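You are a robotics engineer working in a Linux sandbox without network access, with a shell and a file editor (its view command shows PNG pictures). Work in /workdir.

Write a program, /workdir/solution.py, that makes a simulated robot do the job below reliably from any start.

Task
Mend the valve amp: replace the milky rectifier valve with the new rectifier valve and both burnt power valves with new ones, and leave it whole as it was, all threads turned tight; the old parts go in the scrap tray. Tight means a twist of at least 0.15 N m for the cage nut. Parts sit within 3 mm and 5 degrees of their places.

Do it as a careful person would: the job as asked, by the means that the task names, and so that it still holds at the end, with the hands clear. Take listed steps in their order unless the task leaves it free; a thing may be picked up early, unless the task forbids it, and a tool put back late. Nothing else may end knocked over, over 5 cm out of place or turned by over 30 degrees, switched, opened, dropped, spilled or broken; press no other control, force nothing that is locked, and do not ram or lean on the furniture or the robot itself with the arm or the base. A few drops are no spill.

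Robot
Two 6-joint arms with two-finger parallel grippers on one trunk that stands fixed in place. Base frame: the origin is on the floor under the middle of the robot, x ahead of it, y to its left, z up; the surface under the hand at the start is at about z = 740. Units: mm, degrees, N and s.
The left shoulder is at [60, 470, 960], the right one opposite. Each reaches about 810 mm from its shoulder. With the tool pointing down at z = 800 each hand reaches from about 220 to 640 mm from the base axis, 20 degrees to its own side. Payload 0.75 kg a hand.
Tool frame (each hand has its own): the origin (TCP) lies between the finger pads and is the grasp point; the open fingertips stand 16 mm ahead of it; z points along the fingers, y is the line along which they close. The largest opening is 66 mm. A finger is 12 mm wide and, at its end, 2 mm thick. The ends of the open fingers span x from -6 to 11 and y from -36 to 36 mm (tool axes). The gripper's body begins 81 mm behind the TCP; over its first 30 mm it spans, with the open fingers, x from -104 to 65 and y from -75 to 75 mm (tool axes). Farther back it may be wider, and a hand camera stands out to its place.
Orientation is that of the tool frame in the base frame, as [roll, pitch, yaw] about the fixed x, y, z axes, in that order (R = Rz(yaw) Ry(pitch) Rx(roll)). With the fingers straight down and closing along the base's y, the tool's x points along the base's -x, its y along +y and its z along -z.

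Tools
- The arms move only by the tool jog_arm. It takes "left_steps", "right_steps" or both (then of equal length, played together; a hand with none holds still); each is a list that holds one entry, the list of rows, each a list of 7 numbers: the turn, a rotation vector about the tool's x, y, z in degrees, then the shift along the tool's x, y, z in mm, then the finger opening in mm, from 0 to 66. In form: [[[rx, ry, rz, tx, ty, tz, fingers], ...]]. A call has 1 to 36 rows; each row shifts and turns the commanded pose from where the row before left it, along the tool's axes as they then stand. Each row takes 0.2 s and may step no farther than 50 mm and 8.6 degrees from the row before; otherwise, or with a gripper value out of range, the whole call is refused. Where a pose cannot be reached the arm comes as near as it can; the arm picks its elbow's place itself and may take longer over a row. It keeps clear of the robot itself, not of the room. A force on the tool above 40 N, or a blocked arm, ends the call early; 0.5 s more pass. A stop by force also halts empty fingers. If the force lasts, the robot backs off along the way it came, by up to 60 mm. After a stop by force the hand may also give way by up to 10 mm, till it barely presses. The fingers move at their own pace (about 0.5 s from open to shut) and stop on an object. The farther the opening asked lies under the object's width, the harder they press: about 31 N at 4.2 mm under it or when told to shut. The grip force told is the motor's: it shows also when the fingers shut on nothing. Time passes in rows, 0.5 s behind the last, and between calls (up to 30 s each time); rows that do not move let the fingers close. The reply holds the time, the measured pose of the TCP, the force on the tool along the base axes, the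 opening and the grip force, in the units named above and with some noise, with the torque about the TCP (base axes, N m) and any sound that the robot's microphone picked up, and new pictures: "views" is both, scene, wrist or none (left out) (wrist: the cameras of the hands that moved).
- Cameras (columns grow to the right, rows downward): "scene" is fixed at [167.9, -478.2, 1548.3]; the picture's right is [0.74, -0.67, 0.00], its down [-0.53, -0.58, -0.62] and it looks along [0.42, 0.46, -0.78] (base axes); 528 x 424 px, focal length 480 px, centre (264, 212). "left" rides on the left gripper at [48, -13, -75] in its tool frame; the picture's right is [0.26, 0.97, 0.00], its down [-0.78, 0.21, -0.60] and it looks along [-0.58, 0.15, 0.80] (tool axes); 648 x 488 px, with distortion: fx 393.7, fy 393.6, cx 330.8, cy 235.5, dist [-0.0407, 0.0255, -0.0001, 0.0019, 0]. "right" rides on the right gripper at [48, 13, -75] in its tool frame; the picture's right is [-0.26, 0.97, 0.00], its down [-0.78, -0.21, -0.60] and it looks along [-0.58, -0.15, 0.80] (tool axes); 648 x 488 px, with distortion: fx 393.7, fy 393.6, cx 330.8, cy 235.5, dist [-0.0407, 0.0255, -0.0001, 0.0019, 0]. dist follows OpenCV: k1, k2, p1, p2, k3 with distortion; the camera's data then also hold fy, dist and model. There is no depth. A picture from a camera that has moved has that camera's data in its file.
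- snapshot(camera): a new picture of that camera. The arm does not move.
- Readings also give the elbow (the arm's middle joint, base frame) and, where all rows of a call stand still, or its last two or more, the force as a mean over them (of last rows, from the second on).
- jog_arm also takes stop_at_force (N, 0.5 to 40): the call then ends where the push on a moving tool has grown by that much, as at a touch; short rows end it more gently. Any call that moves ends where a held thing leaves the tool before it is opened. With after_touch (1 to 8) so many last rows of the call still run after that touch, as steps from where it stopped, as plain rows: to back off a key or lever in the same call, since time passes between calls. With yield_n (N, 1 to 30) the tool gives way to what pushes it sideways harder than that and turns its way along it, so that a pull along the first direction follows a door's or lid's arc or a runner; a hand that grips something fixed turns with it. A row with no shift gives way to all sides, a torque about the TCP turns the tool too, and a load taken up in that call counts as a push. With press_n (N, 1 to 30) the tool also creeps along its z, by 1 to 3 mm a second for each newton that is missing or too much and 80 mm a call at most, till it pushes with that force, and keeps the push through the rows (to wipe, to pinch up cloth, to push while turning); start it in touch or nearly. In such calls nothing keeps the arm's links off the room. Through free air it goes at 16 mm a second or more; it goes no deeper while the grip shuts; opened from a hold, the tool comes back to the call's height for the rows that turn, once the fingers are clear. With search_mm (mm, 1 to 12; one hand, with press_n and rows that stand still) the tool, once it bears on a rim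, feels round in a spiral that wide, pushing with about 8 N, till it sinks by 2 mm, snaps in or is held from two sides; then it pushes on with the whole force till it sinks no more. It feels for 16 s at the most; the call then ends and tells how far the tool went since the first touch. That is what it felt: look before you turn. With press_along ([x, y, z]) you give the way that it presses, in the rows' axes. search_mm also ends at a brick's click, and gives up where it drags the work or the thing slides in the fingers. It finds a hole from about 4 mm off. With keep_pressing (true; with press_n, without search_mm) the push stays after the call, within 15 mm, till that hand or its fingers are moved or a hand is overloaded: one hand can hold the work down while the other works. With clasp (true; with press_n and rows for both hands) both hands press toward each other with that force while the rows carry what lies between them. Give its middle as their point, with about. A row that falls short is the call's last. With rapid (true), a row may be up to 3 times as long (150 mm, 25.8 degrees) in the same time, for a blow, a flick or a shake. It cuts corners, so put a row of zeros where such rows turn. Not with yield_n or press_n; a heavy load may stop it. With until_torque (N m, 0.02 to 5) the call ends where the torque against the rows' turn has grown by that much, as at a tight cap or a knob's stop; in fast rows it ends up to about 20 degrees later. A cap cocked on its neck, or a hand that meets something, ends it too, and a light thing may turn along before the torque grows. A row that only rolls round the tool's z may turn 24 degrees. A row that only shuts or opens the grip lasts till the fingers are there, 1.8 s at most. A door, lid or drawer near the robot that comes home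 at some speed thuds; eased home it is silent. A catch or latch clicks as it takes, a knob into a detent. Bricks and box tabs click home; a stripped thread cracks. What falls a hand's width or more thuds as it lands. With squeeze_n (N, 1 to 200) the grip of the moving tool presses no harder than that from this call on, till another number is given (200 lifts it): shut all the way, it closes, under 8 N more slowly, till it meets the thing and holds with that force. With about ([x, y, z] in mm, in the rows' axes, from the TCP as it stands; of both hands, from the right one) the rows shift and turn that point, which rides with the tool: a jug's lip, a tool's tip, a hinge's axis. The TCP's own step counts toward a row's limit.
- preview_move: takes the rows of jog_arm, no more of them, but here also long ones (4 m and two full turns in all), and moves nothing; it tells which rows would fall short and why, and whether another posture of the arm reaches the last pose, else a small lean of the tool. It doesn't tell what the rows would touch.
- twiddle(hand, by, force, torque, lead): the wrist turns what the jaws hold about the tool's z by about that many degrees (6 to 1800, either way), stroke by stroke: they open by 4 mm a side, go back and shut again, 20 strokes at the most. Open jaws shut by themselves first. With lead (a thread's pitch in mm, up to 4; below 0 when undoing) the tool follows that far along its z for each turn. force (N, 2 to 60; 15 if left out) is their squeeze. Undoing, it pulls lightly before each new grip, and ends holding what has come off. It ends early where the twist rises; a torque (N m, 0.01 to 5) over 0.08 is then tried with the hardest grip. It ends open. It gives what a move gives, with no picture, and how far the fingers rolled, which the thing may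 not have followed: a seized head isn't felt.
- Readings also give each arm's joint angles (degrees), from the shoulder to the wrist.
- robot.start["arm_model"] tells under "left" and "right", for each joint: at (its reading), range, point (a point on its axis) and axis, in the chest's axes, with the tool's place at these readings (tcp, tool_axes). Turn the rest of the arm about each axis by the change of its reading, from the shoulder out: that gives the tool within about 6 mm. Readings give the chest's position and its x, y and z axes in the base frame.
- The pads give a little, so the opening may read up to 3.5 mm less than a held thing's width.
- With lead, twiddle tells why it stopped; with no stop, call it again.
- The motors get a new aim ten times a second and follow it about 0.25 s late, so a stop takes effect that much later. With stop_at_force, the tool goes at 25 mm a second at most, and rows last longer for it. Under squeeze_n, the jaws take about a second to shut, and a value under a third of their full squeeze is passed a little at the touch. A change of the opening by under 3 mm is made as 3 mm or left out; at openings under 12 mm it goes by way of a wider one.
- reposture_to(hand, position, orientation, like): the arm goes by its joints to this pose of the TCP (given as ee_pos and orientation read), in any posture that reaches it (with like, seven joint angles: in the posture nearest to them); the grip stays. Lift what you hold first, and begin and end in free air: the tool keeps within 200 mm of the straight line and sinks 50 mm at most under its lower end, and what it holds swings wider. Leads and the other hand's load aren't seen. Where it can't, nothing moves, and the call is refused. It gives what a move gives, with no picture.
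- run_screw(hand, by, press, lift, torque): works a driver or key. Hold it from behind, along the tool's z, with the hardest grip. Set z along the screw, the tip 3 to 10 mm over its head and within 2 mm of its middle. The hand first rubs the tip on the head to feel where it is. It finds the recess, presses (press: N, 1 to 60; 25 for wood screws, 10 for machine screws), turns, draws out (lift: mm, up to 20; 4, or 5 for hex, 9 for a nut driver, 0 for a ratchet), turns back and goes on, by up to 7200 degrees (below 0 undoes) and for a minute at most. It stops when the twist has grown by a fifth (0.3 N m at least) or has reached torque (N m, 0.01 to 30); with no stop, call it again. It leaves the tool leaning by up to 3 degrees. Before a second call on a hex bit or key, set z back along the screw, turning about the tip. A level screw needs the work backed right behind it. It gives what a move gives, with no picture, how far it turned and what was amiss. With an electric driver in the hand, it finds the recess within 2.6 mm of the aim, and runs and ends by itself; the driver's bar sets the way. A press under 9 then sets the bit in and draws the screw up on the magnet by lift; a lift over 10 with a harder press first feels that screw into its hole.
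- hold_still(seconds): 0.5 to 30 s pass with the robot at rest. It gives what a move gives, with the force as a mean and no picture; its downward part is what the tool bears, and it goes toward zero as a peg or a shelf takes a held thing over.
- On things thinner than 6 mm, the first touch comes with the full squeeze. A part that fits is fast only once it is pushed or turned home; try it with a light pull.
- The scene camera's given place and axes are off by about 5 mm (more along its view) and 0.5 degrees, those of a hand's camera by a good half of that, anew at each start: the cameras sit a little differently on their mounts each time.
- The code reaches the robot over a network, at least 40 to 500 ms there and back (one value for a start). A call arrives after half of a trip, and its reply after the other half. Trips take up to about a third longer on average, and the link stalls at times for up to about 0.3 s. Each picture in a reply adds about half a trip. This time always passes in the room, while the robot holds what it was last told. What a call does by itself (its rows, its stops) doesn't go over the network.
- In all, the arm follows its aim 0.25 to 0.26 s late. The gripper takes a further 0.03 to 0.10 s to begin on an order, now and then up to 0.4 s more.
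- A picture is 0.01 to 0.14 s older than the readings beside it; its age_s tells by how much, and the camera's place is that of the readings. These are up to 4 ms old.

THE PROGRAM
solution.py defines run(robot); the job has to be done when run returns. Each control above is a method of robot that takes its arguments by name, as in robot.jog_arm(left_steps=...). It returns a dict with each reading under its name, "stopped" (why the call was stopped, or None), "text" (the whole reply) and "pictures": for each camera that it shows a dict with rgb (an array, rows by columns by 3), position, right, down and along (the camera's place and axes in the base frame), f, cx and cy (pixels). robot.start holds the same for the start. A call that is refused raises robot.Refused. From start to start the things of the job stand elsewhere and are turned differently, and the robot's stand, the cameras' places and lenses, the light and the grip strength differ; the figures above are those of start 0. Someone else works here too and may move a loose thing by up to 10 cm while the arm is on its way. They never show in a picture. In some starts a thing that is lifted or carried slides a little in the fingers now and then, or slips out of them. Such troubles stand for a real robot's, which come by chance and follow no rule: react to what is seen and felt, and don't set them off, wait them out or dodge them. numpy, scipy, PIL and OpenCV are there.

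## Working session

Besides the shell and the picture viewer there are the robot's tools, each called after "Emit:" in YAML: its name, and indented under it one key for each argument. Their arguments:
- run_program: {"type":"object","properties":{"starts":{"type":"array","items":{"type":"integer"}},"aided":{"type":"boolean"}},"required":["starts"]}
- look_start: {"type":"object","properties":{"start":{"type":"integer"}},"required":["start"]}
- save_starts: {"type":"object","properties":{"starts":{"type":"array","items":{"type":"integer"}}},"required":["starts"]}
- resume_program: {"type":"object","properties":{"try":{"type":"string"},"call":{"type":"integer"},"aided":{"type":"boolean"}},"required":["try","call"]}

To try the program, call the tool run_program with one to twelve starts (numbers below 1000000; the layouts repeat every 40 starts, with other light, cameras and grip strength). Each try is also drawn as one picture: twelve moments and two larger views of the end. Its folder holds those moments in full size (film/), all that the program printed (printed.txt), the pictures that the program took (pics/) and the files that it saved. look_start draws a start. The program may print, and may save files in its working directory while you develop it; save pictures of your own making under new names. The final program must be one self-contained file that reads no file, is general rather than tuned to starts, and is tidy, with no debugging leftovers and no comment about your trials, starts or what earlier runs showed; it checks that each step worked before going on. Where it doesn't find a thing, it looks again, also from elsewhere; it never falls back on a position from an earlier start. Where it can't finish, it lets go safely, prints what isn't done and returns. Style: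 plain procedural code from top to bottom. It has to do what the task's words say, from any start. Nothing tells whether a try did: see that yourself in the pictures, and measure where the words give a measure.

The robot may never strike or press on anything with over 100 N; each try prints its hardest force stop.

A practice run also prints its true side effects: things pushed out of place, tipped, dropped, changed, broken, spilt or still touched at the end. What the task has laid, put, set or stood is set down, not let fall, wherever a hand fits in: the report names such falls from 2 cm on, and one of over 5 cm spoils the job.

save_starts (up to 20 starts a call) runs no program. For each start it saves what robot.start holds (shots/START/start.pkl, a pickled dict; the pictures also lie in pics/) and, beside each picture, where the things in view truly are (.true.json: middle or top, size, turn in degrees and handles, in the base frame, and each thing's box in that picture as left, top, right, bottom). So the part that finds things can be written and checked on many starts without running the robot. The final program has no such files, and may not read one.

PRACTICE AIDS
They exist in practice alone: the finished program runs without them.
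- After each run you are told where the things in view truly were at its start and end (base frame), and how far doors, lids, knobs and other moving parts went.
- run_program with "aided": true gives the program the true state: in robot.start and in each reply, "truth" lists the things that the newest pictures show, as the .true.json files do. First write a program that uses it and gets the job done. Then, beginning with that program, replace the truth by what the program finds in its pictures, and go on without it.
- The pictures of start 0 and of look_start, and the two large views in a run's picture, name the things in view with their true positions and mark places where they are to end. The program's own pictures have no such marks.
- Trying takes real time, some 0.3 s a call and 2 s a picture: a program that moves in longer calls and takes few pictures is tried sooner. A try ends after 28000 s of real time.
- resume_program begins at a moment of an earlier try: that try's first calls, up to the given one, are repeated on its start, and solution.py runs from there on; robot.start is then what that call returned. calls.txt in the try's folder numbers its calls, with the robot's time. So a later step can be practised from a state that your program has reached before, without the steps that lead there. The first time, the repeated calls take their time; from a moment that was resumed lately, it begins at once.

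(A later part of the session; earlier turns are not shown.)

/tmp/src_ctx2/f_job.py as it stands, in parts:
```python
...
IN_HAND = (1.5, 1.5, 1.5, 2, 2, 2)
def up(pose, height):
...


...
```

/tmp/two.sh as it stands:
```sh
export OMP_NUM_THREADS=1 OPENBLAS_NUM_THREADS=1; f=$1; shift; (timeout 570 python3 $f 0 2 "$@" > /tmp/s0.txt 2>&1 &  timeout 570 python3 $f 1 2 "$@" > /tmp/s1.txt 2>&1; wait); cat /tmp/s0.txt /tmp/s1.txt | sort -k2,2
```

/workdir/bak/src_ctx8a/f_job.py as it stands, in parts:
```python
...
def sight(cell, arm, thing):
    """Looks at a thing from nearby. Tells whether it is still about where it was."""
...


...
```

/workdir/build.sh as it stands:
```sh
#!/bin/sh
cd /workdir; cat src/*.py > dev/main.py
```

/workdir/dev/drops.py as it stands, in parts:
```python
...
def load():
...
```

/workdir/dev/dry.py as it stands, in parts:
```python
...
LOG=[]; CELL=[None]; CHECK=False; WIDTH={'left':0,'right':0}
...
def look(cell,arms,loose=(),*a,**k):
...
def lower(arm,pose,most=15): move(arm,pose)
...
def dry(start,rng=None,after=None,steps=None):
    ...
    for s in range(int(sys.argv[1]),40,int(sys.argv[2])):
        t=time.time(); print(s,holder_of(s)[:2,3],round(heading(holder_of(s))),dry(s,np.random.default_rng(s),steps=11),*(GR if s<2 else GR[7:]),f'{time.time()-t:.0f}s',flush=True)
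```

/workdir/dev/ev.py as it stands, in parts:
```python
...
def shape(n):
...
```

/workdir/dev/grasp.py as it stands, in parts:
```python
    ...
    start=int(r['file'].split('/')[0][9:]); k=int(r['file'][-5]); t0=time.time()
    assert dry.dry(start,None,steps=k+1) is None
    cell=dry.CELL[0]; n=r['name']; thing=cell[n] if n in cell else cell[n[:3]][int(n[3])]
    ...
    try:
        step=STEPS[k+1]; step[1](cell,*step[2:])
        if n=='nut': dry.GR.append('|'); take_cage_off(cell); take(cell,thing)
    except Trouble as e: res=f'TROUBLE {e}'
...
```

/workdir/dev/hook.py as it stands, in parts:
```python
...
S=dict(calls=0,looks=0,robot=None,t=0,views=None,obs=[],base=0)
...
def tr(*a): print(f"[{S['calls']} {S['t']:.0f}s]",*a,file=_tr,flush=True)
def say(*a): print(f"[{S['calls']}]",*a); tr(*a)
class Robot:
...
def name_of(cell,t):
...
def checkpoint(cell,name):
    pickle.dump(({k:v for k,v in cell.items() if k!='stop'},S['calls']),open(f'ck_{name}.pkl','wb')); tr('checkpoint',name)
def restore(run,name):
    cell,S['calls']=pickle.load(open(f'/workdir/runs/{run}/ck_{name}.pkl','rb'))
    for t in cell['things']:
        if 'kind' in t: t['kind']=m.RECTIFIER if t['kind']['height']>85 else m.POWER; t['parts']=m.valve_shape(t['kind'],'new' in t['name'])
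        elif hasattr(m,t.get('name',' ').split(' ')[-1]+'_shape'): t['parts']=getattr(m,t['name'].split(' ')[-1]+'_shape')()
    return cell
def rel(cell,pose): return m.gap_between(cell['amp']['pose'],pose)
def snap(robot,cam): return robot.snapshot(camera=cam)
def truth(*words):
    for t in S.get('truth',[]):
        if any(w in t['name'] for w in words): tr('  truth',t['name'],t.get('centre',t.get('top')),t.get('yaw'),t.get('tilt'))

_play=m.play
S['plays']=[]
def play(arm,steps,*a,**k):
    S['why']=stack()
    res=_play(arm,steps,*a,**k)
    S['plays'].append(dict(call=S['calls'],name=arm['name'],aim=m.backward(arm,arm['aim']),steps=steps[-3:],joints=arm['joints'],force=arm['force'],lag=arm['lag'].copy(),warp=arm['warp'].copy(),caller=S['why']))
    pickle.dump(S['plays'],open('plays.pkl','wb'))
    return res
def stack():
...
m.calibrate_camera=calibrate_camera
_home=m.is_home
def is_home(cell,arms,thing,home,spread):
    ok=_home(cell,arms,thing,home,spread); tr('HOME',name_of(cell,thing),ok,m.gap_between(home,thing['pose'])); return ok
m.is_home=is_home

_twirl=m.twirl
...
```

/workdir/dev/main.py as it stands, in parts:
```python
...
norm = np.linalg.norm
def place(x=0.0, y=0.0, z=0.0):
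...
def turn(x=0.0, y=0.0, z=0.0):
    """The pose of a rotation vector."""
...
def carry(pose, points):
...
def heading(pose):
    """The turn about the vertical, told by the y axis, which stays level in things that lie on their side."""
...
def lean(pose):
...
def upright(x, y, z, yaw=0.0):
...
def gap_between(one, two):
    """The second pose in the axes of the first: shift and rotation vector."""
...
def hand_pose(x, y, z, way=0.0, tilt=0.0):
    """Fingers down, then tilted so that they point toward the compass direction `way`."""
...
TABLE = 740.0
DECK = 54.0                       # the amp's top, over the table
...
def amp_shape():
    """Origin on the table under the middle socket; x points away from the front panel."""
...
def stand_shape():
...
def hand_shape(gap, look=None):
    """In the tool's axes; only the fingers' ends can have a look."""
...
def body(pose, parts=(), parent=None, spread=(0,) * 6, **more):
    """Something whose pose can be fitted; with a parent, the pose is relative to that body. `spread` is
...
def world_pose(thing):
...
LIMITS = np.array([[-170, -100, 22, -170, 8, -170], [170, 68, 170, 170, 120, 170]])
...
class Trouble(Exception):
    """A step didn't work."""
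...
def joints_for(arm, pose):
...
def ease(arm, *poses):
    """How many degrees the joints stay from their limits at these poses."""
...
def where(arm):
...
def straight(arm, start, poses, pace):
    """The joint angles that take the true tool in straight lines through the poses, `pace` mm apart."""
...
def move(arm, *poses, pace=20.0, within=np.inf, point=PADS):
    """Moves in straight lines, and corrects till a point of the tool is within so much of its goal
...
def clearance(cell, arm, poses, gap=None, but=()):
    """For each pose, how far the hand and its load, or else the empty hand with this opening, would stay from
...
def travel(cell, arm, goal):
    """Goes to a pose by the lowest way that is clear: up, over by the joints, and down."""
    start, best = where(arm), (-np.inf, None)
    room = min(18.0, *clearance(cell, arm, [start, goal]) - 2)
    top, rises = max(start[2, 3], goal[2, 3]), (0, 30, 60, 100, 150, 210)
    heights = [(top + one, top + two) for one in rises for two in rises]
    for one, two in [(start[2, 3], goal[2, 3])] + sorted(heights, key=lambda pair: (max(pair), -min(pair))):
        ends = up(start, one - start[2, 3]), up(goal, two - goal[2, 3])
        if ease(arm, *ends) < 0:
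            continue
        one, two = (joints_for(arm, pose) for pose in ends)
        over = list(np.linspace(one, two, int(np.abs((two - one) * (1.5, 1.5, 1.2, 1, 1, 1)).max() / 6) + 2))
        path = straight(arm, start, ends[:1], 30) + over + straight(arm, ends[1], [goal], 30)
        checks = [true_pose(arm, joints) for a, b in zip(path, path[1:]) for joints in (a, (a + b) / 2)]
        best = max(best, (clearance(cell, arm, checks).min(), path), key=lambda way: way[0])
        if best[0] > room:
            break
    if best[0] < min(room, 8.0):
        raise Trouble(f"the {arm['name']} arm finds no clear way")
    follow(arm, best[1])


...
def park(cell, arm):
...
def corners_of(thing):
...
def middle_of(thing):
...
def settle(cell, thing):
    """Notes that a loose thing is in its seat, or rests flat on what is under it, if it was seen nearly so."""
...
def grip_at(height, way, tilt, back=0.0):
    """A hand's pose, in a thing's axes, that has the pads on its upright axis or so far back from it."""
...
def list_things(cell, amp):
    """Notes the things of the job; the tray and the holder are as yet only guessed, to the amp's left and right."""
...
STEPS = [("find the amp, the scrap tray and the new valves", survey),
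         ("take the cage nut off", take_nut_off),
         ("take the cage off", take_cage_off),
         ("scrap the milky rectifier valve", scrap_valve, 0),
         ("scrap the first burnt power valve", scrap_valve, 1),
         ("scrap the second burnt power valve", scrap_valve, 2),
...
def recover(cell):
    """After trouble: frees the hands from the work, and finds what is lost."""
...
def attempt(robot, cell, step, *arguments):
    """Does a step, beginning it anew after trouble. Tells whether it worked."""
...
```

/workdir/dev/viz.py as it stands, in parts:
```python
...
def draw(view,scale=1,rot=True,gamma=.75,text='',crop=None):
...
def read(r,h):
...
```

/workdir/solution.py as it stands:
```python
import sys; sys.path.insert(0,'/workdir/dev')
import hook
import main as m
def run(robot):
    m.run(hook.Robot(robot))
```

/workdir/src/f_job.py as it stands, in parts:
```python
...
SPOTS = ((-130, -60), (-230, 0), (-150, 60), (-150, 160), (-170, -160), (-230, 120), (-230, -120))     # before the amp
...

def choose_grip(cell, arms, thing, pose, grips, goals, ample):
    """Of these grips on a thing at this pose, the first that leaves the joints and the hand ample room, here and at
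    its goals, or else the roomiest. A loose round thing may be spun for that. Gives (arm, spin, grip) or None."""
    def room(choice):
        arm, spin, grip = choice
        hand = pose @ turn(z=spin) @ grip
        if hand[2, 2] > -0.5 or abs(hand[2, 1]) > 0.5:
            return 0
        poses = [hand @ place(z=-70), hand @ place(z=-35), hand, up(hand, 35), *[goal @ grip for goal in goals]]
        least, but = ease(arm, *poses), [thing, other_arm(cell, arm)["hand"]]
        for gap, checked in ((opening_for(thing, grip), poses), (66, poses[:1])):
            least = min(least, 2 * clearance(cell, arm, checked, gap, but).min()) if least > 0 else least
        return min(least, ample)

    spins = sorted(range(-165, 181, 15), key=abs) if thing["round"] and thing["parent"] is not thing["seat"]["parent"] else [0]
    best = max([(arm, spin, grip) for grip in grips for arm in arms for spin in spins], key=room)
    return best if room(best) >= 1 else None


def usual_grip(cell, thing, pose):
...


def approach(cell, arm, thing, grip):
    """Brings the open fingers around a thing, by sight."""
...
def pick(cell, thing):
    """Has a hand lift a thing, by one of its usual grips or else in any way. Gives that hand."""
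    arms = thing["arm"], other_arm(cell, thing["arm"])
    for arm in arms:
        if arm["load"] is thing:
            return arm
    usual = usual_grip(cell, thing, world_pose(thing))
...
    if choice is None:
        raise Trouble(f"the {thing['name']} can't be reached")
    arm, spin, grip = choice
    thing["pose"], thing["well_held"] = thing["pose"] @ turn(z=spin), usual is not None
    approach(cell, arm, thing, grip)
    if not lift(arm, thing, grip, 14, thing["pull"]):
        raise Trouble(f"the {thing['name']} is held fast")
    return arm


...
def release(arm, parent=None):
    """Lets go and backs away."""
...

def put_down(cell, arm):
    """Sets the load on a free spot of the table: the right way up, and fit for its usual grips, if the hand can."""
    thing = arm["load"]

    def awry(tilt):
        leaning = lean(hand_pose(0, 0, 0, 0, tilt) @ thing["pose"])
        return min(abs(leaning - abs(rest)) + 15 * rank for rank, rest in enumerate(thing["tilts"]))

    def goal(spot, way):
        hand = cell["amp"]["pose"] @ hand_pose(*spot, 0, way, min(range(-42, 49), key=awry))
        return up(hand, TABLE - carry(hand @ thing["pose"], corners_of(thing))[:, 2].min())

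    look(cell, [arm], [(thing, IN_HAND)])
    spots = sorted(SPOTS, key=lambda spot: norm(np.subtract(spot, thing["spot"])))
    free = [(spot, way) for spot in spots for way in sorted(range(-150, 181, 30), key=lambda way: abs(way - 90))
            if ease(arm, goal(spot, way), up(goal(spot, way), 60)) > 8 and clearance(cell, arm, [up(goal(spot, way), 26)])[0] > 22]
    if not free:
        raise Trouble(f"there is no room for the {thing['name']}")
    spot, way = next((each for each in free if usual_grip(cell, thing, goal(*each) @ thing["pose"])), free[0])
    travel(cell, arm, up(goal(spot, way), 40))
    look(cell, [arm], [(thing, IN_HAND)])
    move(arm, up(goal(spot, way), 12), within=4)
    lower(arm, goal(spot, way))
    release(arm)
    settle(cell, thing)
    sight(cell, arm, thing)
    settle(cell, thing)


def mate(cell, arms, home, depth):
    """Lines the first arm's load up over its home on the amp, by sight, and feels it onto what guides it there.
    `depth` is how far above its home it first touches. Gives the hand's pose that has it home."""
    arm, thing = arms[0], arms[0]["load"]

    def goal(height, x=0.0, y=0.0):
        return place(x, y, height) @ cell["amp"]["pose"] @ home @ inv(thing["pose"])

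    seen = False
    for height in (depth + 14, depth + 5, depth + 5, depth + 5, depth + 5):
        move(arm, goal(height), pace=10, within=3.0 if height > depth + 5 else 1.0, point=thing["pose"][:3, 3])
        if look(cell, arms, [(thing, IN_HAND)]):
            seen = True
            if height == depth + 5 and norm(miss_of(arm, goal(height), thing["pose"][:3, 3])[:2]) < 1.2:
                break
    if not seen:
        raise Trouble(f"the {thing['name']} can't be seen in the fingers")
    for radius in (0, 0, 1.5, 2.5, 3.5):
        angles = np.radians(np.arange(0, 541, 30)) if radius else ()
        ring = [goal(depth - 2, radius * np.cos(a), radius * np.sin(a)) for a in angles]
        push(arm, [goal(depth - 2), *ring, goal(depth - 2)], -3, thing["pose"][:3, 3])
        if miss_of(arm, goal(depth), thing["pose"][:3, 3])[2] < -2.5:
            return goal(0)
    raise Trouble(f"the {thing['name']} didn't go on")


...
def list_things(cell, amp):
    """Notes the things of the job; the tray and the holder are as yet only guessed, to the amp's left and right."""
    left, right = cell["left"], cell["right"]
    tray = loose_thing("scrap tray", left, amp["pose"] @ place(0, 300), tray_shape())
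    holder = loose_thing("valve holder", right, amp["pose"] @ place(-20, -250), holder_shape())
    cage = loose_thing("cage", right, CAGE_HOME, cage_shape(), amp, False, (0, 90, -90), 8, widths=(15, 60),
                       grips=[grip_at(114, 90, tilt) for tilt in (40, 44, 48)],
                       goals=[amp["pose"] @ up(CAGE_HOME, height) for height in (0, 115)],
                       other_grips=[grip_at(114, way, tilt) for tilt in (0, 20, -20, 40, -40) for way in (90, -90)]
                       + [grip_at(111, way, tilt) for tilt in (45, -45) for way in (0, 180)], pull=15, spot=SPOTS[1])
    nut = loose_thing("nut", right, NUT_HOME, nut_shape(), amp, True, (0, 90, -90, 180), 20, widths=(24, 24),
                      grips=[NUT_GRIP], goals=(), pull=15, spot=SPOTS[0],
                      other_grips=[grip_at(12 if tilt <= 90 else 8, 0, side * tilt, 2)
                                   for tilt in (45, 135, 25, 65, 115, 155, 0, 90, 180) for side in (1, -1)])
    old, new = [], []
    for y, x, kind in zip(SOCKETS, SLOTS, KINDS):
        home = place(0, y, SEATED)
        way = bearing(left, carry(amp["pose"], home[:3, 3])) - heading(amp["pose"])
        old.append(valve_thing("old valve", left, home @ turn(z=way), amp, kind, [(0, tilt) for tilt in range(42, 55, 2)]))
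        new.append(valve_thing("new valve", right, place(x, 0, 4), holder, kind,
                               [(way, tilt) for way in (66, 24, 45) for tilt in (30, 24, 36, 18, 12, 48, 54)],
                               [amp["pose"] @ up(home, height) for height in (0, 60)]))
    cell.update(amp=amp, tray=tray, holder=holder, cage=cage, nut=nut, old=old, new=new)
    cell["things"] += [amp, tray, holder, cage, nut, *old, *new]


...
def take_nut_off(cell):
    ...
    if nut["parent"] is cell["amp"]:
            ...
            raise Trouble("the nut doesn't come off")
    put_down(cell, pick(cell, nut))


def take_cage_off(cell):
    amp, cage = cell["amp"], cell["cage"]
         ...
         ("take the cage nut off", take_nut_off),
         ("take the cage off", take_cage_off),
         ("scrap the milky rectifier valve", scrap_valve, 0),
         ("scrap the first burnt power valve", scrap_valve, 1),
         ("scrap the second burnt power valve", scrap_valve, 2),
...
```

```bash
cd /workdir; cat > /tmp/g1.py <<'EOF'
import sys,pickle; sys.path.insert(0,'/workdir/dev')
import dry, drops, main as m; from main import *
assert dry.dry(16,None,steps=3) is None
cell=dry.CELL[0]; R=cell['right']; L=cell['left']; park(cell,R)
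for spot in ((371,-110),(331,-210),(271,-50)):
  for tilt in (45,-45):
    print(spot,tilt,[int(ease(R,*[hand_pose(*spot,752,way,tilt)@place(z=z) for z in (0,-70)])) for way in range(-150,181,30)])
cage=cell['cage']
for P in (upright(290,40,769,-176),upright(278,-118,769,21),upright(300,-50,769,0),upright(330,-50,769,180)):
    cage['pose']=P@turn(y=90)@place(0,0,-60); print(P[:2,3],heading(P))
    for arm in R,L:
        for tilt in (35,45,55,62,68,75):
            o=[]
            for way,t in ((0,tilt),(180,-tilt)):
                h=cage['pose']@grip_at(111,way,t)
                ps=[h,h@place(z=-70)]
                cl=clearance(dict(things=[cage]),arm,[h],66)[0]
                o.append(f"{ease(arm,*ps):4.0f} {joints_for(arm,h)} c{clearance(cell,arm,ps,66,[cage]).min():3.0f} self{cl:.0f}")
            print(' ',arm['name'],tilt,*o)
EOF
python3 /tmp/g1.py
```

```text
(371, -110) 45 [-16, -16, -12, 7, 19, 27, 14, 4, 27, 21, 11, -12]
(371, -110) -45 [17, 14, 27, 21, 11, -12, -16, -16, -12, 7, 19, 27]
(331, -210) 45 [-2, 0, 13, 22, 23, 11, -5, -4, 13, 23, 22, 12]
(331, -210) -45 [15, 17, 32, 30, 23, 16, 9, 9, 16, 23, 30, 32]
(271, -50) 45 [-12, -16, -12, -2, 15, 24, 23, -5, 20, 26, 17, 3]
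(271, -50) -45 [23, -1, 20, 26, 17, 3, -12, -16, -12, -2, 15, 24]
[290.  40.] -176.0
  right 35   15 [ 89.2  53.3  80.1 -65.6  63.6 -54. ] c-47 self-2   15 [ 88.7  52.5  80.2 -65.6  63.6 125.3] c-47 self1
  right 45   18 [ 86.5  49.9  80.4 -55.6  58.2 -62.9] c-47 self1   19 [ 86.   49.3  80.3 -55.5  58.2 116.2] c-42 self2
  right 55   20 [ 83.4  47.5  79.5 -43.7  54.7 -73.9] c-46 self2   21 [ 82.8  47.2  79.2 -43.5  54.8 105.1] c-31 self2
  right 62   21 [ 81.1  46.6  78.2 -34.5  53.8 -82.5] c-28 self2   22 [ 80.4  46.5  77.7 -34.3  54.   96.5] c-23 self3
  right 68   22 [ 78.9  46.4  76.6 -26.5  54.1 -89.9] c-14 self3   22 [ 78.2  46.4  76.  -26.3  54.4  89.1] c-19 self3
  right 75   21 [ 76.3  46.6  74.1 -17.3  55.8 -98.3] c  3 self4   21 [ 75.6  46.8  73.4 -17.2  56.2  80.8] c -9 self2
  left 35   21 [-89.1  46.9  94.9  64.5  64.9  43. ] c-47 self-2   22 [ -88.6   46.    95.2   64.6   64.9 -136.3] c-47 self1
  left 45   25 [-86.1  42.7  96.1  56.6  57.9  50.9] c-47 self1   26 [ -85.5   42.    96.3   56.6   57.9 -128.2] c-42 self2
  left 55   28 [-82.6  39.6  96.4  46.4  52.2  61.4] c-46 self2   29 [ -81.9   39.1   96.4   46.4   52.2 -117.7] c-31 self2
  left 62   30 [-79.9  38.   96.1  37.9  49.5  70.1] c-28 self2   30 [ -79.1   37.6   95.9   37.8   49.5 -108.9] c-23 self3
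  left 68   31 [-77.4  37.1  95.4  29.8  48.1  78.3] c-14 self3   31 [ -76.6   36.9   95.1   29.7   48.3 -100.7] c-19 self3
  left 75   31 [-74.4  36.6  94.2  20.   47.9  88.3] c  3 self4   31 [-73.6  36.6  93.8  19.9  48.1 -90.7] c -9 self2
[ 278. -118.] 21.0
  right 35  -18 [ 45.4  85.7  11.3  27.1 132.1  33.5] c-21 self-2  -17 [  45.5   85.2   11.3   27.5  132.5 -146. ] c-11 self1
  right 45  -11 [ 46.3  69.5  39.1  19.1 112.4  26. ] c-20 self1  -11 [  46.5   67.2   42.7   19.   111.1 -154.3] c-11 self2
  right 55    1 [47.5 59.3 55.1 14.9 97.4 24.2] c-11 self2    4 [  47.7   57.6   57.7   15.1   96.4 -155.8] c 15 self2
  right 62   13 [48.5 53.5 64.1 12.5 87.7 24.2] c -6 self2   14 [  48.8   52.    66.4   12.7   86.8 -155.8] c 16 self3
  right 68   19 [49.5 49.1 71.1 10.5 79.6 24.8] c 12 self3   15 [  49.8   47.7   73.2   10.6   78.8 -155.1] c 17 self3
  right 75   24 [50.8 44.4 78.6  7.8 70.3 26.3] c 18 self4   16 [  51.2   43.2   80.5    8.    69.5 -153.5] c 19 self2
  left 35  -17 [-50.   85.1  11.3 -52.2 101.6 -73.6] c-21 self-2  -17 [-50.3  84.6  11.3 -52.4 101.6 105.9] c-11 self1
  left 45  -15 [-51.9  82.7  11.3 -43.2  99.1 -74.9] c-20 self1  -14 [-52.3  82.3  11.3 -43.3  99.1 104.5] c-11 self2
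  left 55  -13 [-54.2  80.7  11.3 -33.9  96.8 -76.6] c-11 self2  -12 [-54.7  80.3  11.3 -34.   96.8 102.8] c 15 self2
  left 62  -11 [-56.   79.5  11.3 -27.4  95.3 -78.1] c -6 self2  -11 [-56.6  79.2  11.3 -27.4  95.4 101.3] c 16 self3
  left 68  -11 [-57.7  78.6  11.3 -21.6  94.2 -79.5] c 12 self3  -11 [-58.3  78.4  11.3 -21.7  94.2  99.8] c 17 self3
  left 75  -11 [-59.8  77.9  11.3 -14.8  93.1 -81.4] c 18 self4  -11 [-60.5  77.7  11.3 -14.9  93.1  98. ] c 19 self2
[300. -50.] -0.0
  right 35  -17 [ 42.2  85.5  11.3  40.6 122.3  52.1] c-21 self-2  -17 [  42.4   85.    11.3   41.   122.5 -127.3] c-15 self1
  right 45  -15 [ 43.6  83.   11.3  33.3 117.2  50.7] c-23 self1  -15 [  44.    82.6   11.3   33.5  117.4 -128.8] c -9 self2
  right 55  -11 [45.5 67.7 38.  24.5 99.6 44.1] c -8 self2  -11 [  45.9   65.7   41.2   24.6   98.3 -136.1] c -6 self2
  right 62    3 [47.  61.2 48.4 20.1 90.3 43.5] c -8 self2    5 [  47.4   59.7   50.9   20.2   89.3 -136.4] c 13 self3
  right 68   11 [48.5 56.7 55.6 16.4 83.  44.2] c -9 self3   13 [  49.    55.4   57.7   16.6   82.1 -135.6] c 12 self3
  right 75   16 [50.3 52.2 62.9 11.9 74.9 46.2] c -1 self4   17 [  50.9   51.1   64.7   12.1   74.1 -133.4] c 12 self2
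  left 35  -17 [-48.3  84.8  11.3 -44.2 118.7 -57.8] c-21 self-2  -16 [-48.5  84.4  11.3 -44.5 118.9 121.6] c-15 self1
  left 45  -15 [-49.7  82.6  11.3 -36.2 114.1 -56.5] c-23 self1  -14 [-50.   82.2  11.3 -36.5 114.2 123. ] c -9 self2
  left 55  -13 [-51.5  80.6  11.3 -28.4 109.2 -55.9] c -8 self2  -12 [-51.9  80.3  11.3 -28.6 109.3 123.5] c -6 self2
  left 62  -11 [-53.   79.5  11.3 -22.9 105.7 -56. ] c -8 self2  -11 [-53.4  79.2  11.3 -23.1 105.8 123.4] c 13 self3
  left 68  -11 [-54.4  78.6  11.3 -18.2 102.6 -56.4] c -9 self3  -11 [-54.9  78.4  11.3 -18.3 102.7 123. ] c 12 self3
  left 75  -11 [-56.2  77.9  11.3 -12.6  99.1 -57.3] c -1 self4  -11 [-56.7  77.7  11.3 -12.7  99.1 122.2] c 12 self2
[330. -50.] 180.0
  right 35   24 [ 83.7  44.3 101.1 -72.9  58.4 -41.4] c-47 self-2   24 [ 83.1  43.5 101.3 -72.9  58.3 137.7] c-33 self1
  right 45   28 [ 80.6  40.4 101.4 -63.6  51.2 -51.5] c-44 self1   28 [ 80.   39.8 101.3 -63.4  51.1 127.4] c-20 self2
  right 55   30 [ 77.   37.7 100.5 -51.1  45.9 -64.9] c-38 self2   31 [ 76.3  37.3 100.2 -50.8  45.9 113.9] c -6 self2
  right 62   32 [ 74.3  36.5  99.2 -40.7  43.9 -75.9] c-28 self2   32 [ 73.5  36.3  98.7 -40.3  44.1 102.8] c  3 self3
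  right 68   32 [ 71.8  36.   97.6 -31.1  43.6 -85.9] c-14 self3   32 [ 71.   35.9  97.  -30.8  43.8  92.9] c 11 self3
  right 75   32 [ 68.9  36.   95.4 -20.   44.9 -97.3] c  3 self4   32 [ 68.1  36.2  94.6 -19.8  45.2  81.6] c 20 self2
  left 35   10 [-84.9  57.6  70.3  63.5  65.8  59.5] c-47 self-2   11 [ -84.4   56.9   70.5   63.4   65.7 -119.8] c-33 self1
  left 45   14 [-82.4  54.4  70.6  53.1  61.2  67.9] c-44 self1   14 [ -81.9   53.9   70.5   53.    61.2 -111.2] c-20 self2
  left 55   16 [-79.5  52.3  69.5  41.4  58.6  78.1] c-38 self2   16 [ -78.8   52.1   69.2   41.2   58.7 -100.9] c -6 self2
  left 62   16 [-77.2  51.6  68.   32.6  58.2  85.8] c-28 self2   16 [-76.5  51.5  67.4  32.4  58.4 -93.2] c  3 self3
  left 68   16 [-75.2  51.5  66.1  25.   59.   92.5] c-14 self3   16 [-74.5  51.6  65.4  24.8  59.3 -86.6] c 11 self3
  left 75   16 [-72.7  52.   63.3  16.4  61.1  99.8] c  3 self4   16 [-72.   52.3  62.4  16.3  61.6 -79.3] c 20 self2
```

```bash
cd /workdir; python3 - <<'EOF'
def sub(f,a,b):
    s=open(f).read(); assert s.count(a)==1,(f,a,s.count(a)); open(f,'w').write(s.replace(a,b))
f='src/f_job.py'
s=open(f).read()
i=s.index('def put_down('); j=s.index('def mate(')
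s=s[:i]+'''def put_down(cell, arm):
    """Sets the load on a free spot of the table: the right way up, and within reach of its best grips, if the hand can."""
    thing = arm["load"]

    def on_table(hand):
        return up(hand, TABLE - carry(hand @ thing["pose"], corners_of(thing))[:, 2].min())

    def awry(tilt):
        hand = on_table(hand_pose(0, 0, 0, 0, tilt))
        if min(carry(hand, shape["points"])[:, 2].min() for shape in arm["hand"]["parts"][:4]) < TABLE + 7:
            return np.inf
        return min(abs(lean(hand @ thing["pose"]) - abs(rest)) + 15 * rank for rank, rest in enumerate(thing["tilts"]))

    def goal(spot, way):
        return on_table(cell["amp"]["pose"] @ hand_pose(*spot, 0, way, tilt))

    def best_place():
        for grips, goals in (thing["grips"], thing["goals"]), (thing["other_grips"][:2], ()), (thing["other_grips"], ()):
            for each in free:
                if choose_grip(cell, [thing["arm"]], thing, goal(*each) @ thing["pose"], grips, goals, 4, 4):
                    return each
        return free[0]

    look(cell, [arm], [(thing, IN_HAND)])
    tilt = min(range(-80, 81), key=awry)
    spots = sorted(SPOTS, key=lambda spot: norm(np.subtract(spot, thing["spot"])))
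    free = [(spot, way) for spot in spots for way in sorted(range(-150, 181, 30), key=lambda way: abs(way - 90))
            if ease(arm, goal(spot, way), up(goal(spot, way), 60)) > 6 and clearance(cell, arm, [up(goal(spot, way), 13)])[0] > 11]
    if not free:
        raise Trouble(f"there is no room for the {thing['name']}")
    spot, way = best_place()
    travel(cell, arm, up(goal(spot, way), 40))
    look(cell, [arm], [(thing, IN_HAND)])
    move(arm, up(goal(spot, way), 12), within=4)
    lower(arm, goal(spot, way))
    release(arm)
    settle(cell, thing)
    sight(cell, arm, thing)
    settle(cell, thing)


'''+s[j:]
open(f,'w').write(s)
sub(f,'def choose_grip(cell, arms, thing, pose, grips, goals, ample):','def choose_grip(cell, arms, thing, pose, grips, goals, ample, enough=1):')
sub(f,'return best if room(best) >= 1 else None','return best if room(best) >= enough else None')
sub(f,'''def usual_grip(cell, thing, pose):
    return choose_grip(cell, [thing["arm"]], thing, pose, thing["grips"], thing["goals"], 13)


''','')
sub(f,'''    usual = usual_grip(cell, thing, world_pose(thing))
    choice = usual or choose_grip(cell, arms, thing, world_pose(thing), thing["other_grips"], (), 5)''',
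'''    usual = choose_grip(cell, arms[:1], thing, world_pose(thing), thing["grips"], thing["goals"], 13)
    choice = usual or choose_grip(cell, arms, thing, world_pose(thing), thing["other_grips"], (), 4)''')
sub(f,'for grip in grips for arm in arms for spin in spins','for arm in arms for grip in grips for spin in spins')
sub(f,'''[grip_at(111, way, tilt) for tilt in (45, -45) for way in (0, 180)]''','''[grip_at(111, way, side * tilt) for tilt in (50, 60, 70, 78) for side in (1, -1) for way in (0, 180)]''')
sub(f,'''grip_at(12 if tilt <= 90 else 8, 0, side * tilt, 2)
                                   for tilt in (45, 135, 25, 65, 115, 155, 0, 90, 180) for side in (1, -1)])''','''grip_at(12 if tilt <= 90 else 8, 0, side * tilt, 2.5)
                                   for tilt in (48, 138, 25, 65, 115, 160, 0, 90, 180) for side in (1, -1)])''')
sub(f,'''    put_down(cell, pick(cell, nut))


def take_cage_off''','''    set_nut_aside(cell, DECK + 1.5)


def set_nut_aside(cell, level):
    """Moves the nut to the table if it is in a hand, or has fallen onto something above this level."""
    nut = cell["nut"]
    if nut["held"] or carry(world_pose(nut), corners_of(nut))[:, 2].min() > TABLE + level:
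        put_down(cell, pick(cell, nut))


def take_cage_off''')
sub(f,'''         ("take the cage off", take_cage_off),
''','''         ("take the cage off", take_cage_off),
         ("clear the amp's top", set_nut_aside, 8),
''')
sub('dev/grasp.py','steps=k+1)','steps=k+1+(k>1))')
sub('dev/grasp.py','STEPS[k+1]','STEPS[k+1+(k>1)]')
sub('dev/grasp.py',"take_cage_off(cell); take","take_cage_off(cell); set_nut_aside(cell,8); take")
sub('dev/dry.py','steps=11','steps=12')
EOF
./build.sh; sh /tmp/two.sh dev/grasp.py | grep -v "r.cag 90/40:[0-9/]* [0-9]*s$" | cut -c3-260
```

```text
new0 14/drop_5 [565.6 -42.3 811.6] -64/92  l.new -0/130:2/2 down@[376.4  54. ]/93 r.new -0/90:14/-11 down@[ 331.  -154.7]/93 r.new 66/48:16/5 12s
new0 15/drop_5 [ 541.5 -216.9  757.6] 176/93 TROUBLE the new valve can't be reached 6s
new0 16/drop_5 [ 599.7 -269.8  795.1] -54/0  r.new 66/30:18/20 6s
new0 17/drop_5 [ 572.  -292.6  795.5] -10/0  r.new 66/30:20/14 6s
new0 4/drop_5 [ 507.9 -303.6  795.2] -122/0  r.new 66/30:20/11 6s
new1 14/drop_6 [ 474.5 -220.8  755.4] 158/94 TROUBLE the new valve can't be reached 8s
new1 15/drop_6 [ 541.5 -292.6  791. ] -4/1  r.new 66/30:28/7 8s
new1 16/drop_6 [ 551.6 -268.9  771.6] 99/92  r.new -0/90:19/7 down@[ 304.1 -163.4]/93 r.new 66/48:16/4 15s
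new1 2/drop_6 [ 559.2 -247.   755.4] 11/94  r.new -0/110:22/5 down@[ 299.5 -264.5]/93 r.new 24/48:6/3 10s
new1 3/drop_6 [ 463.9 -218.   759.4] 171/94 TROUBLE the new valve can't be reached 8s
new1 4/drop_6 [ 445.7 -306.6  790.5] -40/1  r.new 66/18:17/22 7s
new2 13/drop_7 [ 482.8 -307.7  764.7] -94/115  r.new -0/90:33/7 down@[ 284.4 -183.1]/93 r.new 66/54:21/3 13s
new2 14/drop_7 [ 515.3 -267.8  771.6] 6/92  r.new -0/90:23/7 down@[ 284.4 -183.1]/93 r.new 66/54:21/3 13s
new2 16/drop_7 [ 547.2 -107.   813.2] 40/98  r.new -0/110:18/6 down@[ 331.  -260.9]/93 r.new -0/90:33/7 down@[ 284.4 -183.1]/93 r.new 66/54:21/3 17s
new2 17/drop_7 [ 537.  -181.4  809.4] -46/93  r.new -0/110:19/6 down@[ 331.  -260.9]/93 r.new -0/90:33/7 down@[ 284.4 -183.1]/93 r.new 66/54:21/3 18s
new2 2/drop_7 [ 518.6 -218.9  755.4] 12/93 TROUBLE the new valve can't be reached 8s
new2 3/drop_7 [ 395.2 -288.1  791.2] -48/2  r.new 66/30:19/30 16s
nut 13/drop_0 [ 539.  -148.   803.6] 12/180 TROUBLE the nut can't be turned the right way | r.nut -0/138:27/3 down@[ 371.  -112.5]/90 r.nut -0/138:30/4 down@[ 371.  -112.5]/90 r.nut -0/138:30/4 down@[ 371.  -112.5]/90 r.nut -0/138:30/4 down@[ 371.  -112.5]/9
nut 14/drop_0 [ 374.2 -110.5  749. ] -58/1  | r.nut 90/15:28/6 2s
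nut 15/drop_0 [ 284.3 -317.6  752. ] -84/90  | r.nut -0/48:26/5 down@[ 371.  -104.5]/0 r.nut 90/15:20/6 4s
nut 16/drop_0 [ 532.9 -149.4  803. ] -28/180 TROUBLE the nut can't be turned the right way | r.nut -0/138:27/3 down@[ 371.  -112.5]/90 r.nut -0/138:30/4 down@[ 371.  -112.5]/90 r.nut -0/138:30/4 down@[ 371.  -112.5]/90 r.nut -0/138:30/4 down@[ 371.  -112.5]/
nut 17/drop_0 [ 540.  -148.5  803. ] 3/180 TROUBLE the nut can't be turned the right way | r.nut -0/138:6/2 down@[ 371.  -108.1]/93 r.nut -0/138:30/4 down@[ 371.  -112.5]/90 r.nut -0/138:30/4 down@[ 371.  -112.5]/90 r.nut -0/138:30/4 down@[ 371.  -112.5]/90 
nut 2/drop_0 [ 491.3 -162.1  805.9] -47/0  r.nut 90/15:29/5 down@[ 371.  -109.3]/0 | r.nut 90/15:29/6 4s
nut 3/drop_0 [ 500.4 -173.9  812.3] -12/2  r.nut 90/15:30/11 down@[ 371.  -109.3]/0 | r.nut 90/15:29/6 4s
nut 4/drop_0 [ 369.8 -108.6  749. ] -68/2  | r.nut 90/15:30/6 2s
old0 13/drop_2 [531.5  34.2 811.6] -58/92  l.old -0/110:7/1 down@[403.7  10. ]/93 l.old -0/90:25/3 down@[351.   47.7]/93 l.old -0/48:27/8 17s
old0 14/drop_2 [548.3  56.5 811.6] -69/91 TROUBLE the old valve can't be reached 4s
old0 15/drop_2 [658.7 132.6 757.3] 29/91 TROUBLE the old valve can't be reached 4s
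old0 16/drop_2 [556.1 276.3 761.6] -174/93  l.old -0/70:25/1 down@[351.   33.2]/93 l.old -0/48:26/8 10s
old0 17/drop_2 [480.  123.  757.6] 7/92 TROUBLE the old valve can't be reached 4s
old0 2/drop_2 [562.8 122.4 757.6] 6/93 TROUBLE the old valve can't be reached 4s
old0 3/drop_2 [551.9 283.7 761.6] -178/93 TROUBLE the old valve can't be reached 5s
old0 4/drop_2 [501.2   6.9 848.4] -43/0  l.old -0/42:14/19 4s
old1 15/drop_3 [560.1 281.7 758.3] -174/93 TROUBLE the old valve can't be reached 6s
old1 16/drop_3 [556.1  -8.4 809.4] 6/94  r.old -0/130:5/4 down@[ 331.  -257.9]/93 r.old -0/90:34/7 down@[351.  -43.8]/93 l.old -0/48:21/6 13s
old1 3/drop_3 [536.2  52.7 809.4] 76/91  l.old -0/42:13/1 6s
old1 4/drop_3 [548.9 -18.1 809.4] -146/93  r.old -0/70:8/6 down@[ 287.8 -185.1]/93 r.old -0/90:32/7 down@[351.  -43.8]/93 l.old -0/48:21/6 13s
old2 13/drop_4 [616.8 127.7 755.4] -11/93 TROUBLE the old valve can't be reached 6s
old2 14/drop_4 [545.5 -89.2 809.4] -19/92 TROUBLE the old valve can't be turned the right way r.old -0/110:7/6 down@[395.1 -15.5]/93 r.old -0/110:10/6 down@[395.1 -15.5]/93 r.old -0/110:10/6 down@[395.1 -15.5]/93 r.old -0/110:10/6 down@[395.1 -15.5]/93 24s
old2 15/drop_4 [569.5 240.  758.9] 140/92 TROUBLE the old valve can't be reached 7s
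old2 16/drop_4 [509.3 119.  754.9] -165/94 TROUBLE the old valve can't be reached 6s
old2 17/drop_4 [537.9  30.2 809.4] -105/92  r.old -0/50:9/3 down@[ 331.  -157.2]/93 r.old -0/90:27/7 down@[351.  -43.8]/93 l.old -0/48:21/6 12s
old2 2/drop_4 [ 542.7 -146.7  809.4] -40/93 TROUBLE the old valve can't be turned the right way r.old -0/110:14/6 down@[395.1 -15.5]/93 r.old -0/110:10/6 down@[395.1 -15.5]/93 r.old -0/110:10/6 down@[395.1 -15.5]/93 r.old -0/110:10/6 down@[395.1 -15.5]/93 23
old2 3/drop_4 [523.1  59.8 809.4] 79/94  l.old -0/52:12/1 7s
```

```bash
cd /workdir; cat > /tmp/g2.py <<'EOF'
import sys,pickle; sys.path.insert(0,'/workdir/dev')
import dry, drops, main as m; from main import *
assert dry.dry(13,None,steps=3) is None
cell=dry.CELL[0]; R=cell['right']; L=cell['left']; park(cell,R); nut=cell['nut']
for spot in ((371,-112),(331,-210)):
 for yaw in range(0,360,60):
  P=upright(*spot,752,yaw)@turn(y=90)@place(0,0,-9); o=[]
  for g in nut['other_grips'][:4]:
    for spin in (0,180):
        h=P@turn(z=spin)@g
        if h[2,2]<-.5:
            ps=[h@place(z=-70),h@place(z=-35),h,up(h,35)]
            o.append(f"{180-lean(g):.0f} e{ease(R,*ps):.0f} c{clearance(cell,R,ps,34,[nut]).min():.0f}/{clearance(cell,R,ps[:1],66,[nut]).min():.0f}")
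  print(spot,yaw,o)
EOF
python3 /tmp/g2.py
```

```text
(371, -112) 0 ['48 e-11 c-22/-11', '48 e-11 c-18/-13', '138 e28 c-28/-23', '138 e28 c-27/-27']
(371, -112) 60 ['48 e-16 c-16/-7', '48 e-15 c-7/-7', '138 e2 c-11/6', '138 e15 c-9/7']
(371, -112) 120 ['48 e9 c-26/-19', '48 e11 c-26/-18', '138 e22 c-8/-4', '138 e21 c-14/-6']
(371, -112) 180 ['48 e30 c-28/-19', '48 e30 c-27/-15', '138 e-15 c-22/-11', '138 e-15 c-22/-12']
(371, -112) 240 ['48 e8 c-10/3', '48 e7 c-10/2', '138 e-17 c-8/-7', '138 e-17 c-22/-8']
(371, -112) 300 ['48 e24 c-13/3', '48 e24 c4/8', '138 e5 c-28/-28', '138 e4 c-28/-27']
(331, -210) 0 ['48 e17 c-12/-0', '48 e13 c2/6', '138 e10 c-9/-9', '138 e31 c-43/-41']
(331, -210) 60 ['48 e10 c-6/14', '48 e-1 c-7/14', '138 e-6 c4/26', '138 e14 c1/14']
(331, -210) 120 ['48 e25 c-28/-16', '48 e24 c-27/-18', '138 e23 c-2/-1', '138 e29 c-10/-0']
(331, -210) 180 ['48 e29 c-31/-27', '48 e18 c-0/1', '138 e13 c-6/-7', '138 e12 c-12/-12']
(331, -210) 240 ['48 e17 c5/22', '48 e-1 c4/30', '138 e-1 c-5/17', '138 e1 c-3/3']
(331, -210) 300 ['48 e32 c-10/3', '48 e28 c4/7', '138 e22 c-28/-27', '138 e22 c-28/-19']
```

```bash
cd /workdir; sed -i 's/set_nut_aside(cell,8); take(cell,thing)/set_nut_aside(cell,8); put_cage_on(cell); put_nut_on(cell)/' dev/grasp.py; sh /tmp/two.sh dev/grasp.py nut cage | cut -c3-300
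```

```text
cage 13/drop_8 [503.3 -54.4 861.3] -1/3  r.cag 90/40:27/30 9s
cage 14/drop_8 [301.4 -12.7 800. ] 1/0  r.cag 90/40:20/30 10s
cage 15/drop_8 [279.  -39.3 800. ] 1/0  r.cag 90/40:18/30 10s
cage 16/drop_8 [289.6  39.6 769.1] -176/91  r.cag -0/78:21/10 down@[264.9 -46.5]/0 r.cag -90/0:38/30 down@[269.2 -47. ]/0 r.cag 90/40:27/30 15s
cage 17/drop_8 [262.4 -57.  800. ] -1/0  r.cag 90/40:15/30 10s
cage 2/drop_8 [359.5 -34.9 800.5] 1/0  r.cag 90/40:26/30 10s
cage 3/drop_8 [266.  -49.2 800. ] 0/0  r.cag 90/40:16/30 10s
cage 4/drop_8 [ 278.5 -118.   769.1] 21/91 TROUBLE the right arm finds no clear way r.cag 180/60:12/16 down@[ 262.3 -170. ]/0 r.cag 90/40:11/30 12s
nut 13/drop_0 [ 539.  -148.   803.6] 12/180  | r.nut -0/138:27/3 down@[ 371.  -112.5]/90 r.nut -0/138:30/4 down@[ 331.  -212.5]/90 r.nut -0/48:17/5 down@[ 371.  -104.5]/0 r.nut 90/15:26/6 15s
nut 14/drop_0 [ 374.2 -110.5  749. ] -58/1  | r.nut 90/15:22/6 5s
nut 15/drop_0 [ 284.3 -317.6  752. ] -84/90  | r.nut -0/48:26/5 down@[ 371.  -104.5]/0 r.nut 90/15:26/6 6s
nut 16/drop_0 [ 532.9 -149.4  803. ] -28/180  | r.nut -0/138:27/3 down@[ 371.  -112.5]/90 r.nut -0/138:30/4 down@[ 331.  -212.5]/90 r.nut -0/48:17/5 down@[ 371.  -104.5]/0 r.nut 90/15:26/6 16s
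nut 17/drop_0 [ 540.  -148.5  803. ] 3/180  | r.nut -0/138:6/2 down@[ 371.  -108.1]/93 r.nut -0/138:30/4 down@[ 331.  -212.5]/90 r.nut -0/48:17/5 down@[ 371.  -104.5]/0 r.nut 90/15:26/6 14s
nut 2/drop_0 [ 491.3 -162.1  805.9] -47/0  r.nut 90/15:29/5 down@[ 371.  -109.3]/0 | r.nut 90/15:28/6 6s
nut 3/drop_0 [ 500.4 -173.9  812.3] -12/2  r.nut 90/15:30/11 down@[ 371.  -109.3]/0 | r.nut 90/15:28/6 6s
nut 4/drop_0 [ 369.8 -108.6  749. ] -68/2  | r.nut 90/15:24/6 5s
```

```bash
cd /workdir; cat > /tmp/g3.py <<'EOF'
import sys,pickle; sys.argv=['x','0','1','4/drop_8']; sys.path.insert(0,'/workdir/dev')
exec(open('/workdir/dev/grasp.py').read())
print(*dry.LOG[-12:],sep='\n')
R=cell['right']; cage=cell['cage']; s=where(R); g=cell['amp']['pose']@up(CAGE_HOME,112)@inv(cage['pose'])
print(heading(world_pose(cage)),clearance(cell,R,[s,g]),[int(ease(R,up(s,h))) for h in (0,50,100,130,160,200)],[int(ease(R,up(g,h))) for h in (0,30,60,100)])
print(joints_for(R,up(s,130)),joints_for(R,g))
EOF
python3 /tmp/g3.py
```

```text
x cage 14/drop_8 [301.4 -12.7 800. ] 1/0  r.cag 90/40:20/30 9s
x cage 4/drop_8 [ 278.5 -118.   769.1] 21/91 TROUBLE the right arm finds no clear way r.cag 180/60:12/16 down@[ 262.3 -170. ]/0 r.cag 90/40:11/30 11s
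r move<put_down<take<put_cage_on n=6 top=878 [ 271. -170.  864.] q[ 38.   42.2  84.2  33.4 104.6  30.8] c=0
r move n=5 top=852 [ 271. -170.  852.] q[ 38.   43.6  84.2  33.2 103.5  30. ] c=0
r set_grip<let_go<release n=2 top=852 [ 271. -170.  852.] q[ 38.   43.6  84.2  33.2 103.5  30. ] c=0
r move<release n=10 top=899 [ 310.  -170.   899.5] q[ 35.3  43.8  73.   33.2 113.9  34.4] c=0
r set_grip<release n=2 top=899 [ 310.  -170.   899.5] q[ 35.3  43.8  73.   33.2 113.9  34.4] c=0
r travel<approach n=29 top=946 [ 262.3 -122.5  916. ] q[ 67.   37.8  69.8 -15.5 109.4 156.7] c=0
r move<approach n=6 top=903 [ 262.3 -145.   889.2] q[ 66.   35.8  79.  -15.5 102.2 157.8] c=0
r set_grip<approach n=2 top=889 [ 262.3 -145.   889.2] q[ 66.   35.8  79.  -15.5 102.2 157.8] c=0
r move<approach n=8 top=882 [ 262.3 -167.5  862.4] q[ 64.9  34.8  86.7 -15.9  95.5 158.7] c=0
r set_grip<lift n=2 top=862 [ 262.3 -167.5  862.4] q[ 64.9  34.8  86.7 -15.9  95.5 158.7] c=0
r move n=5 top=876 [ 262.3 -167.5  876.4] q[ 64.9  33.4  86.2 -16.   97.4 158.1] c=0
r move<lift n=7 top=896 [ 262.3 -167.5  896.4] q[ 64.9  31.5  85.1 -16.1 100.1 157.3] c=0
-180.0 [30.  23.1] [12, 12, 4, 0, -5, -13] [27, 20, 8, -10]
[ 64.9  24.2  71.5 -18.4 120.2 150.7] [ 33.2  36.8  49.9  34.4  72.1 -61.3]
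```

```bash
cd /workdir; python3 - <<'EOF'
def sub(f,a,b):
    s=open(f).read(); assert s.count(a)==1,(f,a,s.count(a)); open(f,'w').write(s.replace(a,b))
f='src/d_arm.py'
sub(f,'''        if ease(arm, *ends) < 0:
            continue
        one, two = (joints_for(arm, pose) for pose in ends)
        over = list(np.linspace(one, two, int(np.abs((two - one) * (1.5, 1.5, 1.2, 1, 1, 1)).max() / 6) + 2))
        path = straight(arm, start, ends[:1], 30) + over + straight(arm, ends[1], [goal], 30)
''','''        one, two = (joints_for(arm, pose).clip(*LIMITS) for pose in ends)
        over = list(np.linspace(one, two, int(np.abs((two - one) * (1.5, 1.5, 1.2, 1, 1, 1)).max() / 6) + 2))
        path = np.clip(straight(arm, start, ends[:1], 30) + over + straight(arm, ends[1], [goal], 30), *LIMITS)
''')
f='dev/hook.py'
s=open(f).read()
i=s.index('def restore('); j=s.index('def rel(')
s=s[:i]+'''def restore(run,name):
    old,S['calls']=pickle.load(open(f'/workdir/runs/{run}/ck_{name}.pkl','rb'))
    L,R=old['left'],old['right']
    cell=dict(left=L,right=R,lost=None,things=[L['hand'],R['hand'],m.body(np.eye(4),m.stand_shape())])
    amp=old['amp']; amp['parts']=m.amp_shape(); m.list_things(cell,amp)
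    for a in L,R: a['hand']['parts']=m.hand_shape(a['gap'])
    pairs=[(old[k],cell[k]) for k in('tray','holder','cage','nut')]+list(zip(old['new'],cell['new']))+[p for p in zip(old['old'],cell['old']) if 'seat' in p[0]]
    conv=lambda t: next((n for o,n in pairs if o is t),t)
    for o,n in pairs: n.update(pose=o['pose'],parent=conv(o['parent']),held=o['held'],well_held=o.get('well_held',True))
    for a in L,R: a['load']=conv(a['load'])
    cell['lost']=conv(old.get('lost'))
    return cell
def go_on(robot,cell,first,last=99,recover=False):
    if recover:
        try: m.recover(cell)
        except m.Trouble as e: say('Trouble in first recover',e)
    for text,*step in m.STEPS[first:last]:
        if not m.attempt(robot,cell,*step): say('Not done',text); return False
    return True
'''+s[j:]
s=s.replace('''    pickle.dump(({k:v for k,v in cell.items() if k!='stop'},S['calls'])''','''    for a in 'left','right': cell[a].pop('picture',None)
    pickle.dump(({k:v for k,v in cell.items() if k!='stop'},S['calls'])''')
s=s.replace('''_home=m.is_home
def is_home(cell,arms,thing,home,spread):
    ok=_home(cell,arms,thing,home,spread); tr('HOME',name_of(cell,thing),ok,m.gap_between(home,thing['pose'])); return ok
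m.is_home=is_home
''','''_home=m.check_home
def check_home(cell,arms,thing,home,spread):
    _home(cell,arms,thing,home,spread); tr('HOME',name_of(cell,thing),m.gap_between(home,thing['pose']))
m.check_home=check_home
def told(t):
    P=m.world_pose(t); return f"{m.carry(P,m.middle_of(t))} {m.heading(P):.0f}/{m.lean(P):.0f}"
_hunt=m.hunt
def hunt(views,thing,*a,**k):
    t=time.time(); _hunt(views,thing,*a,**k)
    tr('HUNT',thing.get('name'),told(thing),f"{thing['match']:.2f}/{thing['seen']} {len(views)} views {time.time()-t:.0f}s")
    if 'name' in thing:
        for i,v in enumerate(views): cv2.imwrite(f"hunt_{S['calls']:03d}_{i}.jpg",viz.draw(v,text=f"{S['calls']} hunt"),[1,92])
m.hunt=hunt
_settle=m.settle
def settle(cell,thing):
    b=told(thing); _settle(cell,thing); tr('SETTLE',name_of(cell,thing),b,'->',told(thing),'seated'*(thing['parent'] is not None))
    if thing['name'][:5] not in('scrap','valve'): truth({'nut':'cage nut','cage':'valve cage','new valve':'new','old valve':'burnt' if thing.get('kind') is m.POWER else 'milky'}[thing['name']])
m.settle=settle
_ap=m.approach
def approach(cell,arm,t,g):
    tr('APPROACH',arm['name'],name_of(cell,t),f"grip {m.heading(g):.0f}/{180-m.lean(g):.0f}",told(t)); return _ap(cell,arm,t,g)
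m.approach=approach
''')
open(f,'w').write(s)
EOF
./build.sh; python3 /tmp/g3.py | head -2
cat > dev/sol_res.py <<'EOF'
import sys; sys.path.insert(0,'/workdir/dev')
import hook
import main as m
def run(robot):
    robot=hook.Robot(robot)
    cell=hook.restore('035_start7','t89')
    hook.go_on(robot,cell,1,4,True) and hook.go_on(robot,cell,10,12)
EOF
cp dev/sol_res.py solution.py; sed -n 85,92p runs/035_start7/calls.txt | cut -c1-150
```

```text
x cage 14/drop_8 [301.4 -12.7 800. ] 1/0  r.cag 90/40:20/30 9s
x cage 4/drop_8 [ 278.5 -118.   769.1] 21/91  r.cag 180/60:12/16 down@[ 262.3 -170. ]/0 r.cag 90/40:11/30 12s
85 268.3 s jog_arm
86 270.4 s jog_arm
87 272.5 s jog_arm
88 274.8 s jog_arm
89 277.3 s jog_arm
90 277.5 s snapshot
91 278.9 s hold_still
92 280.1 s hold_still
Exception ignored on flushing sys.stdout:
BrokenPipeError: [Errno 32] Broken pipe
```

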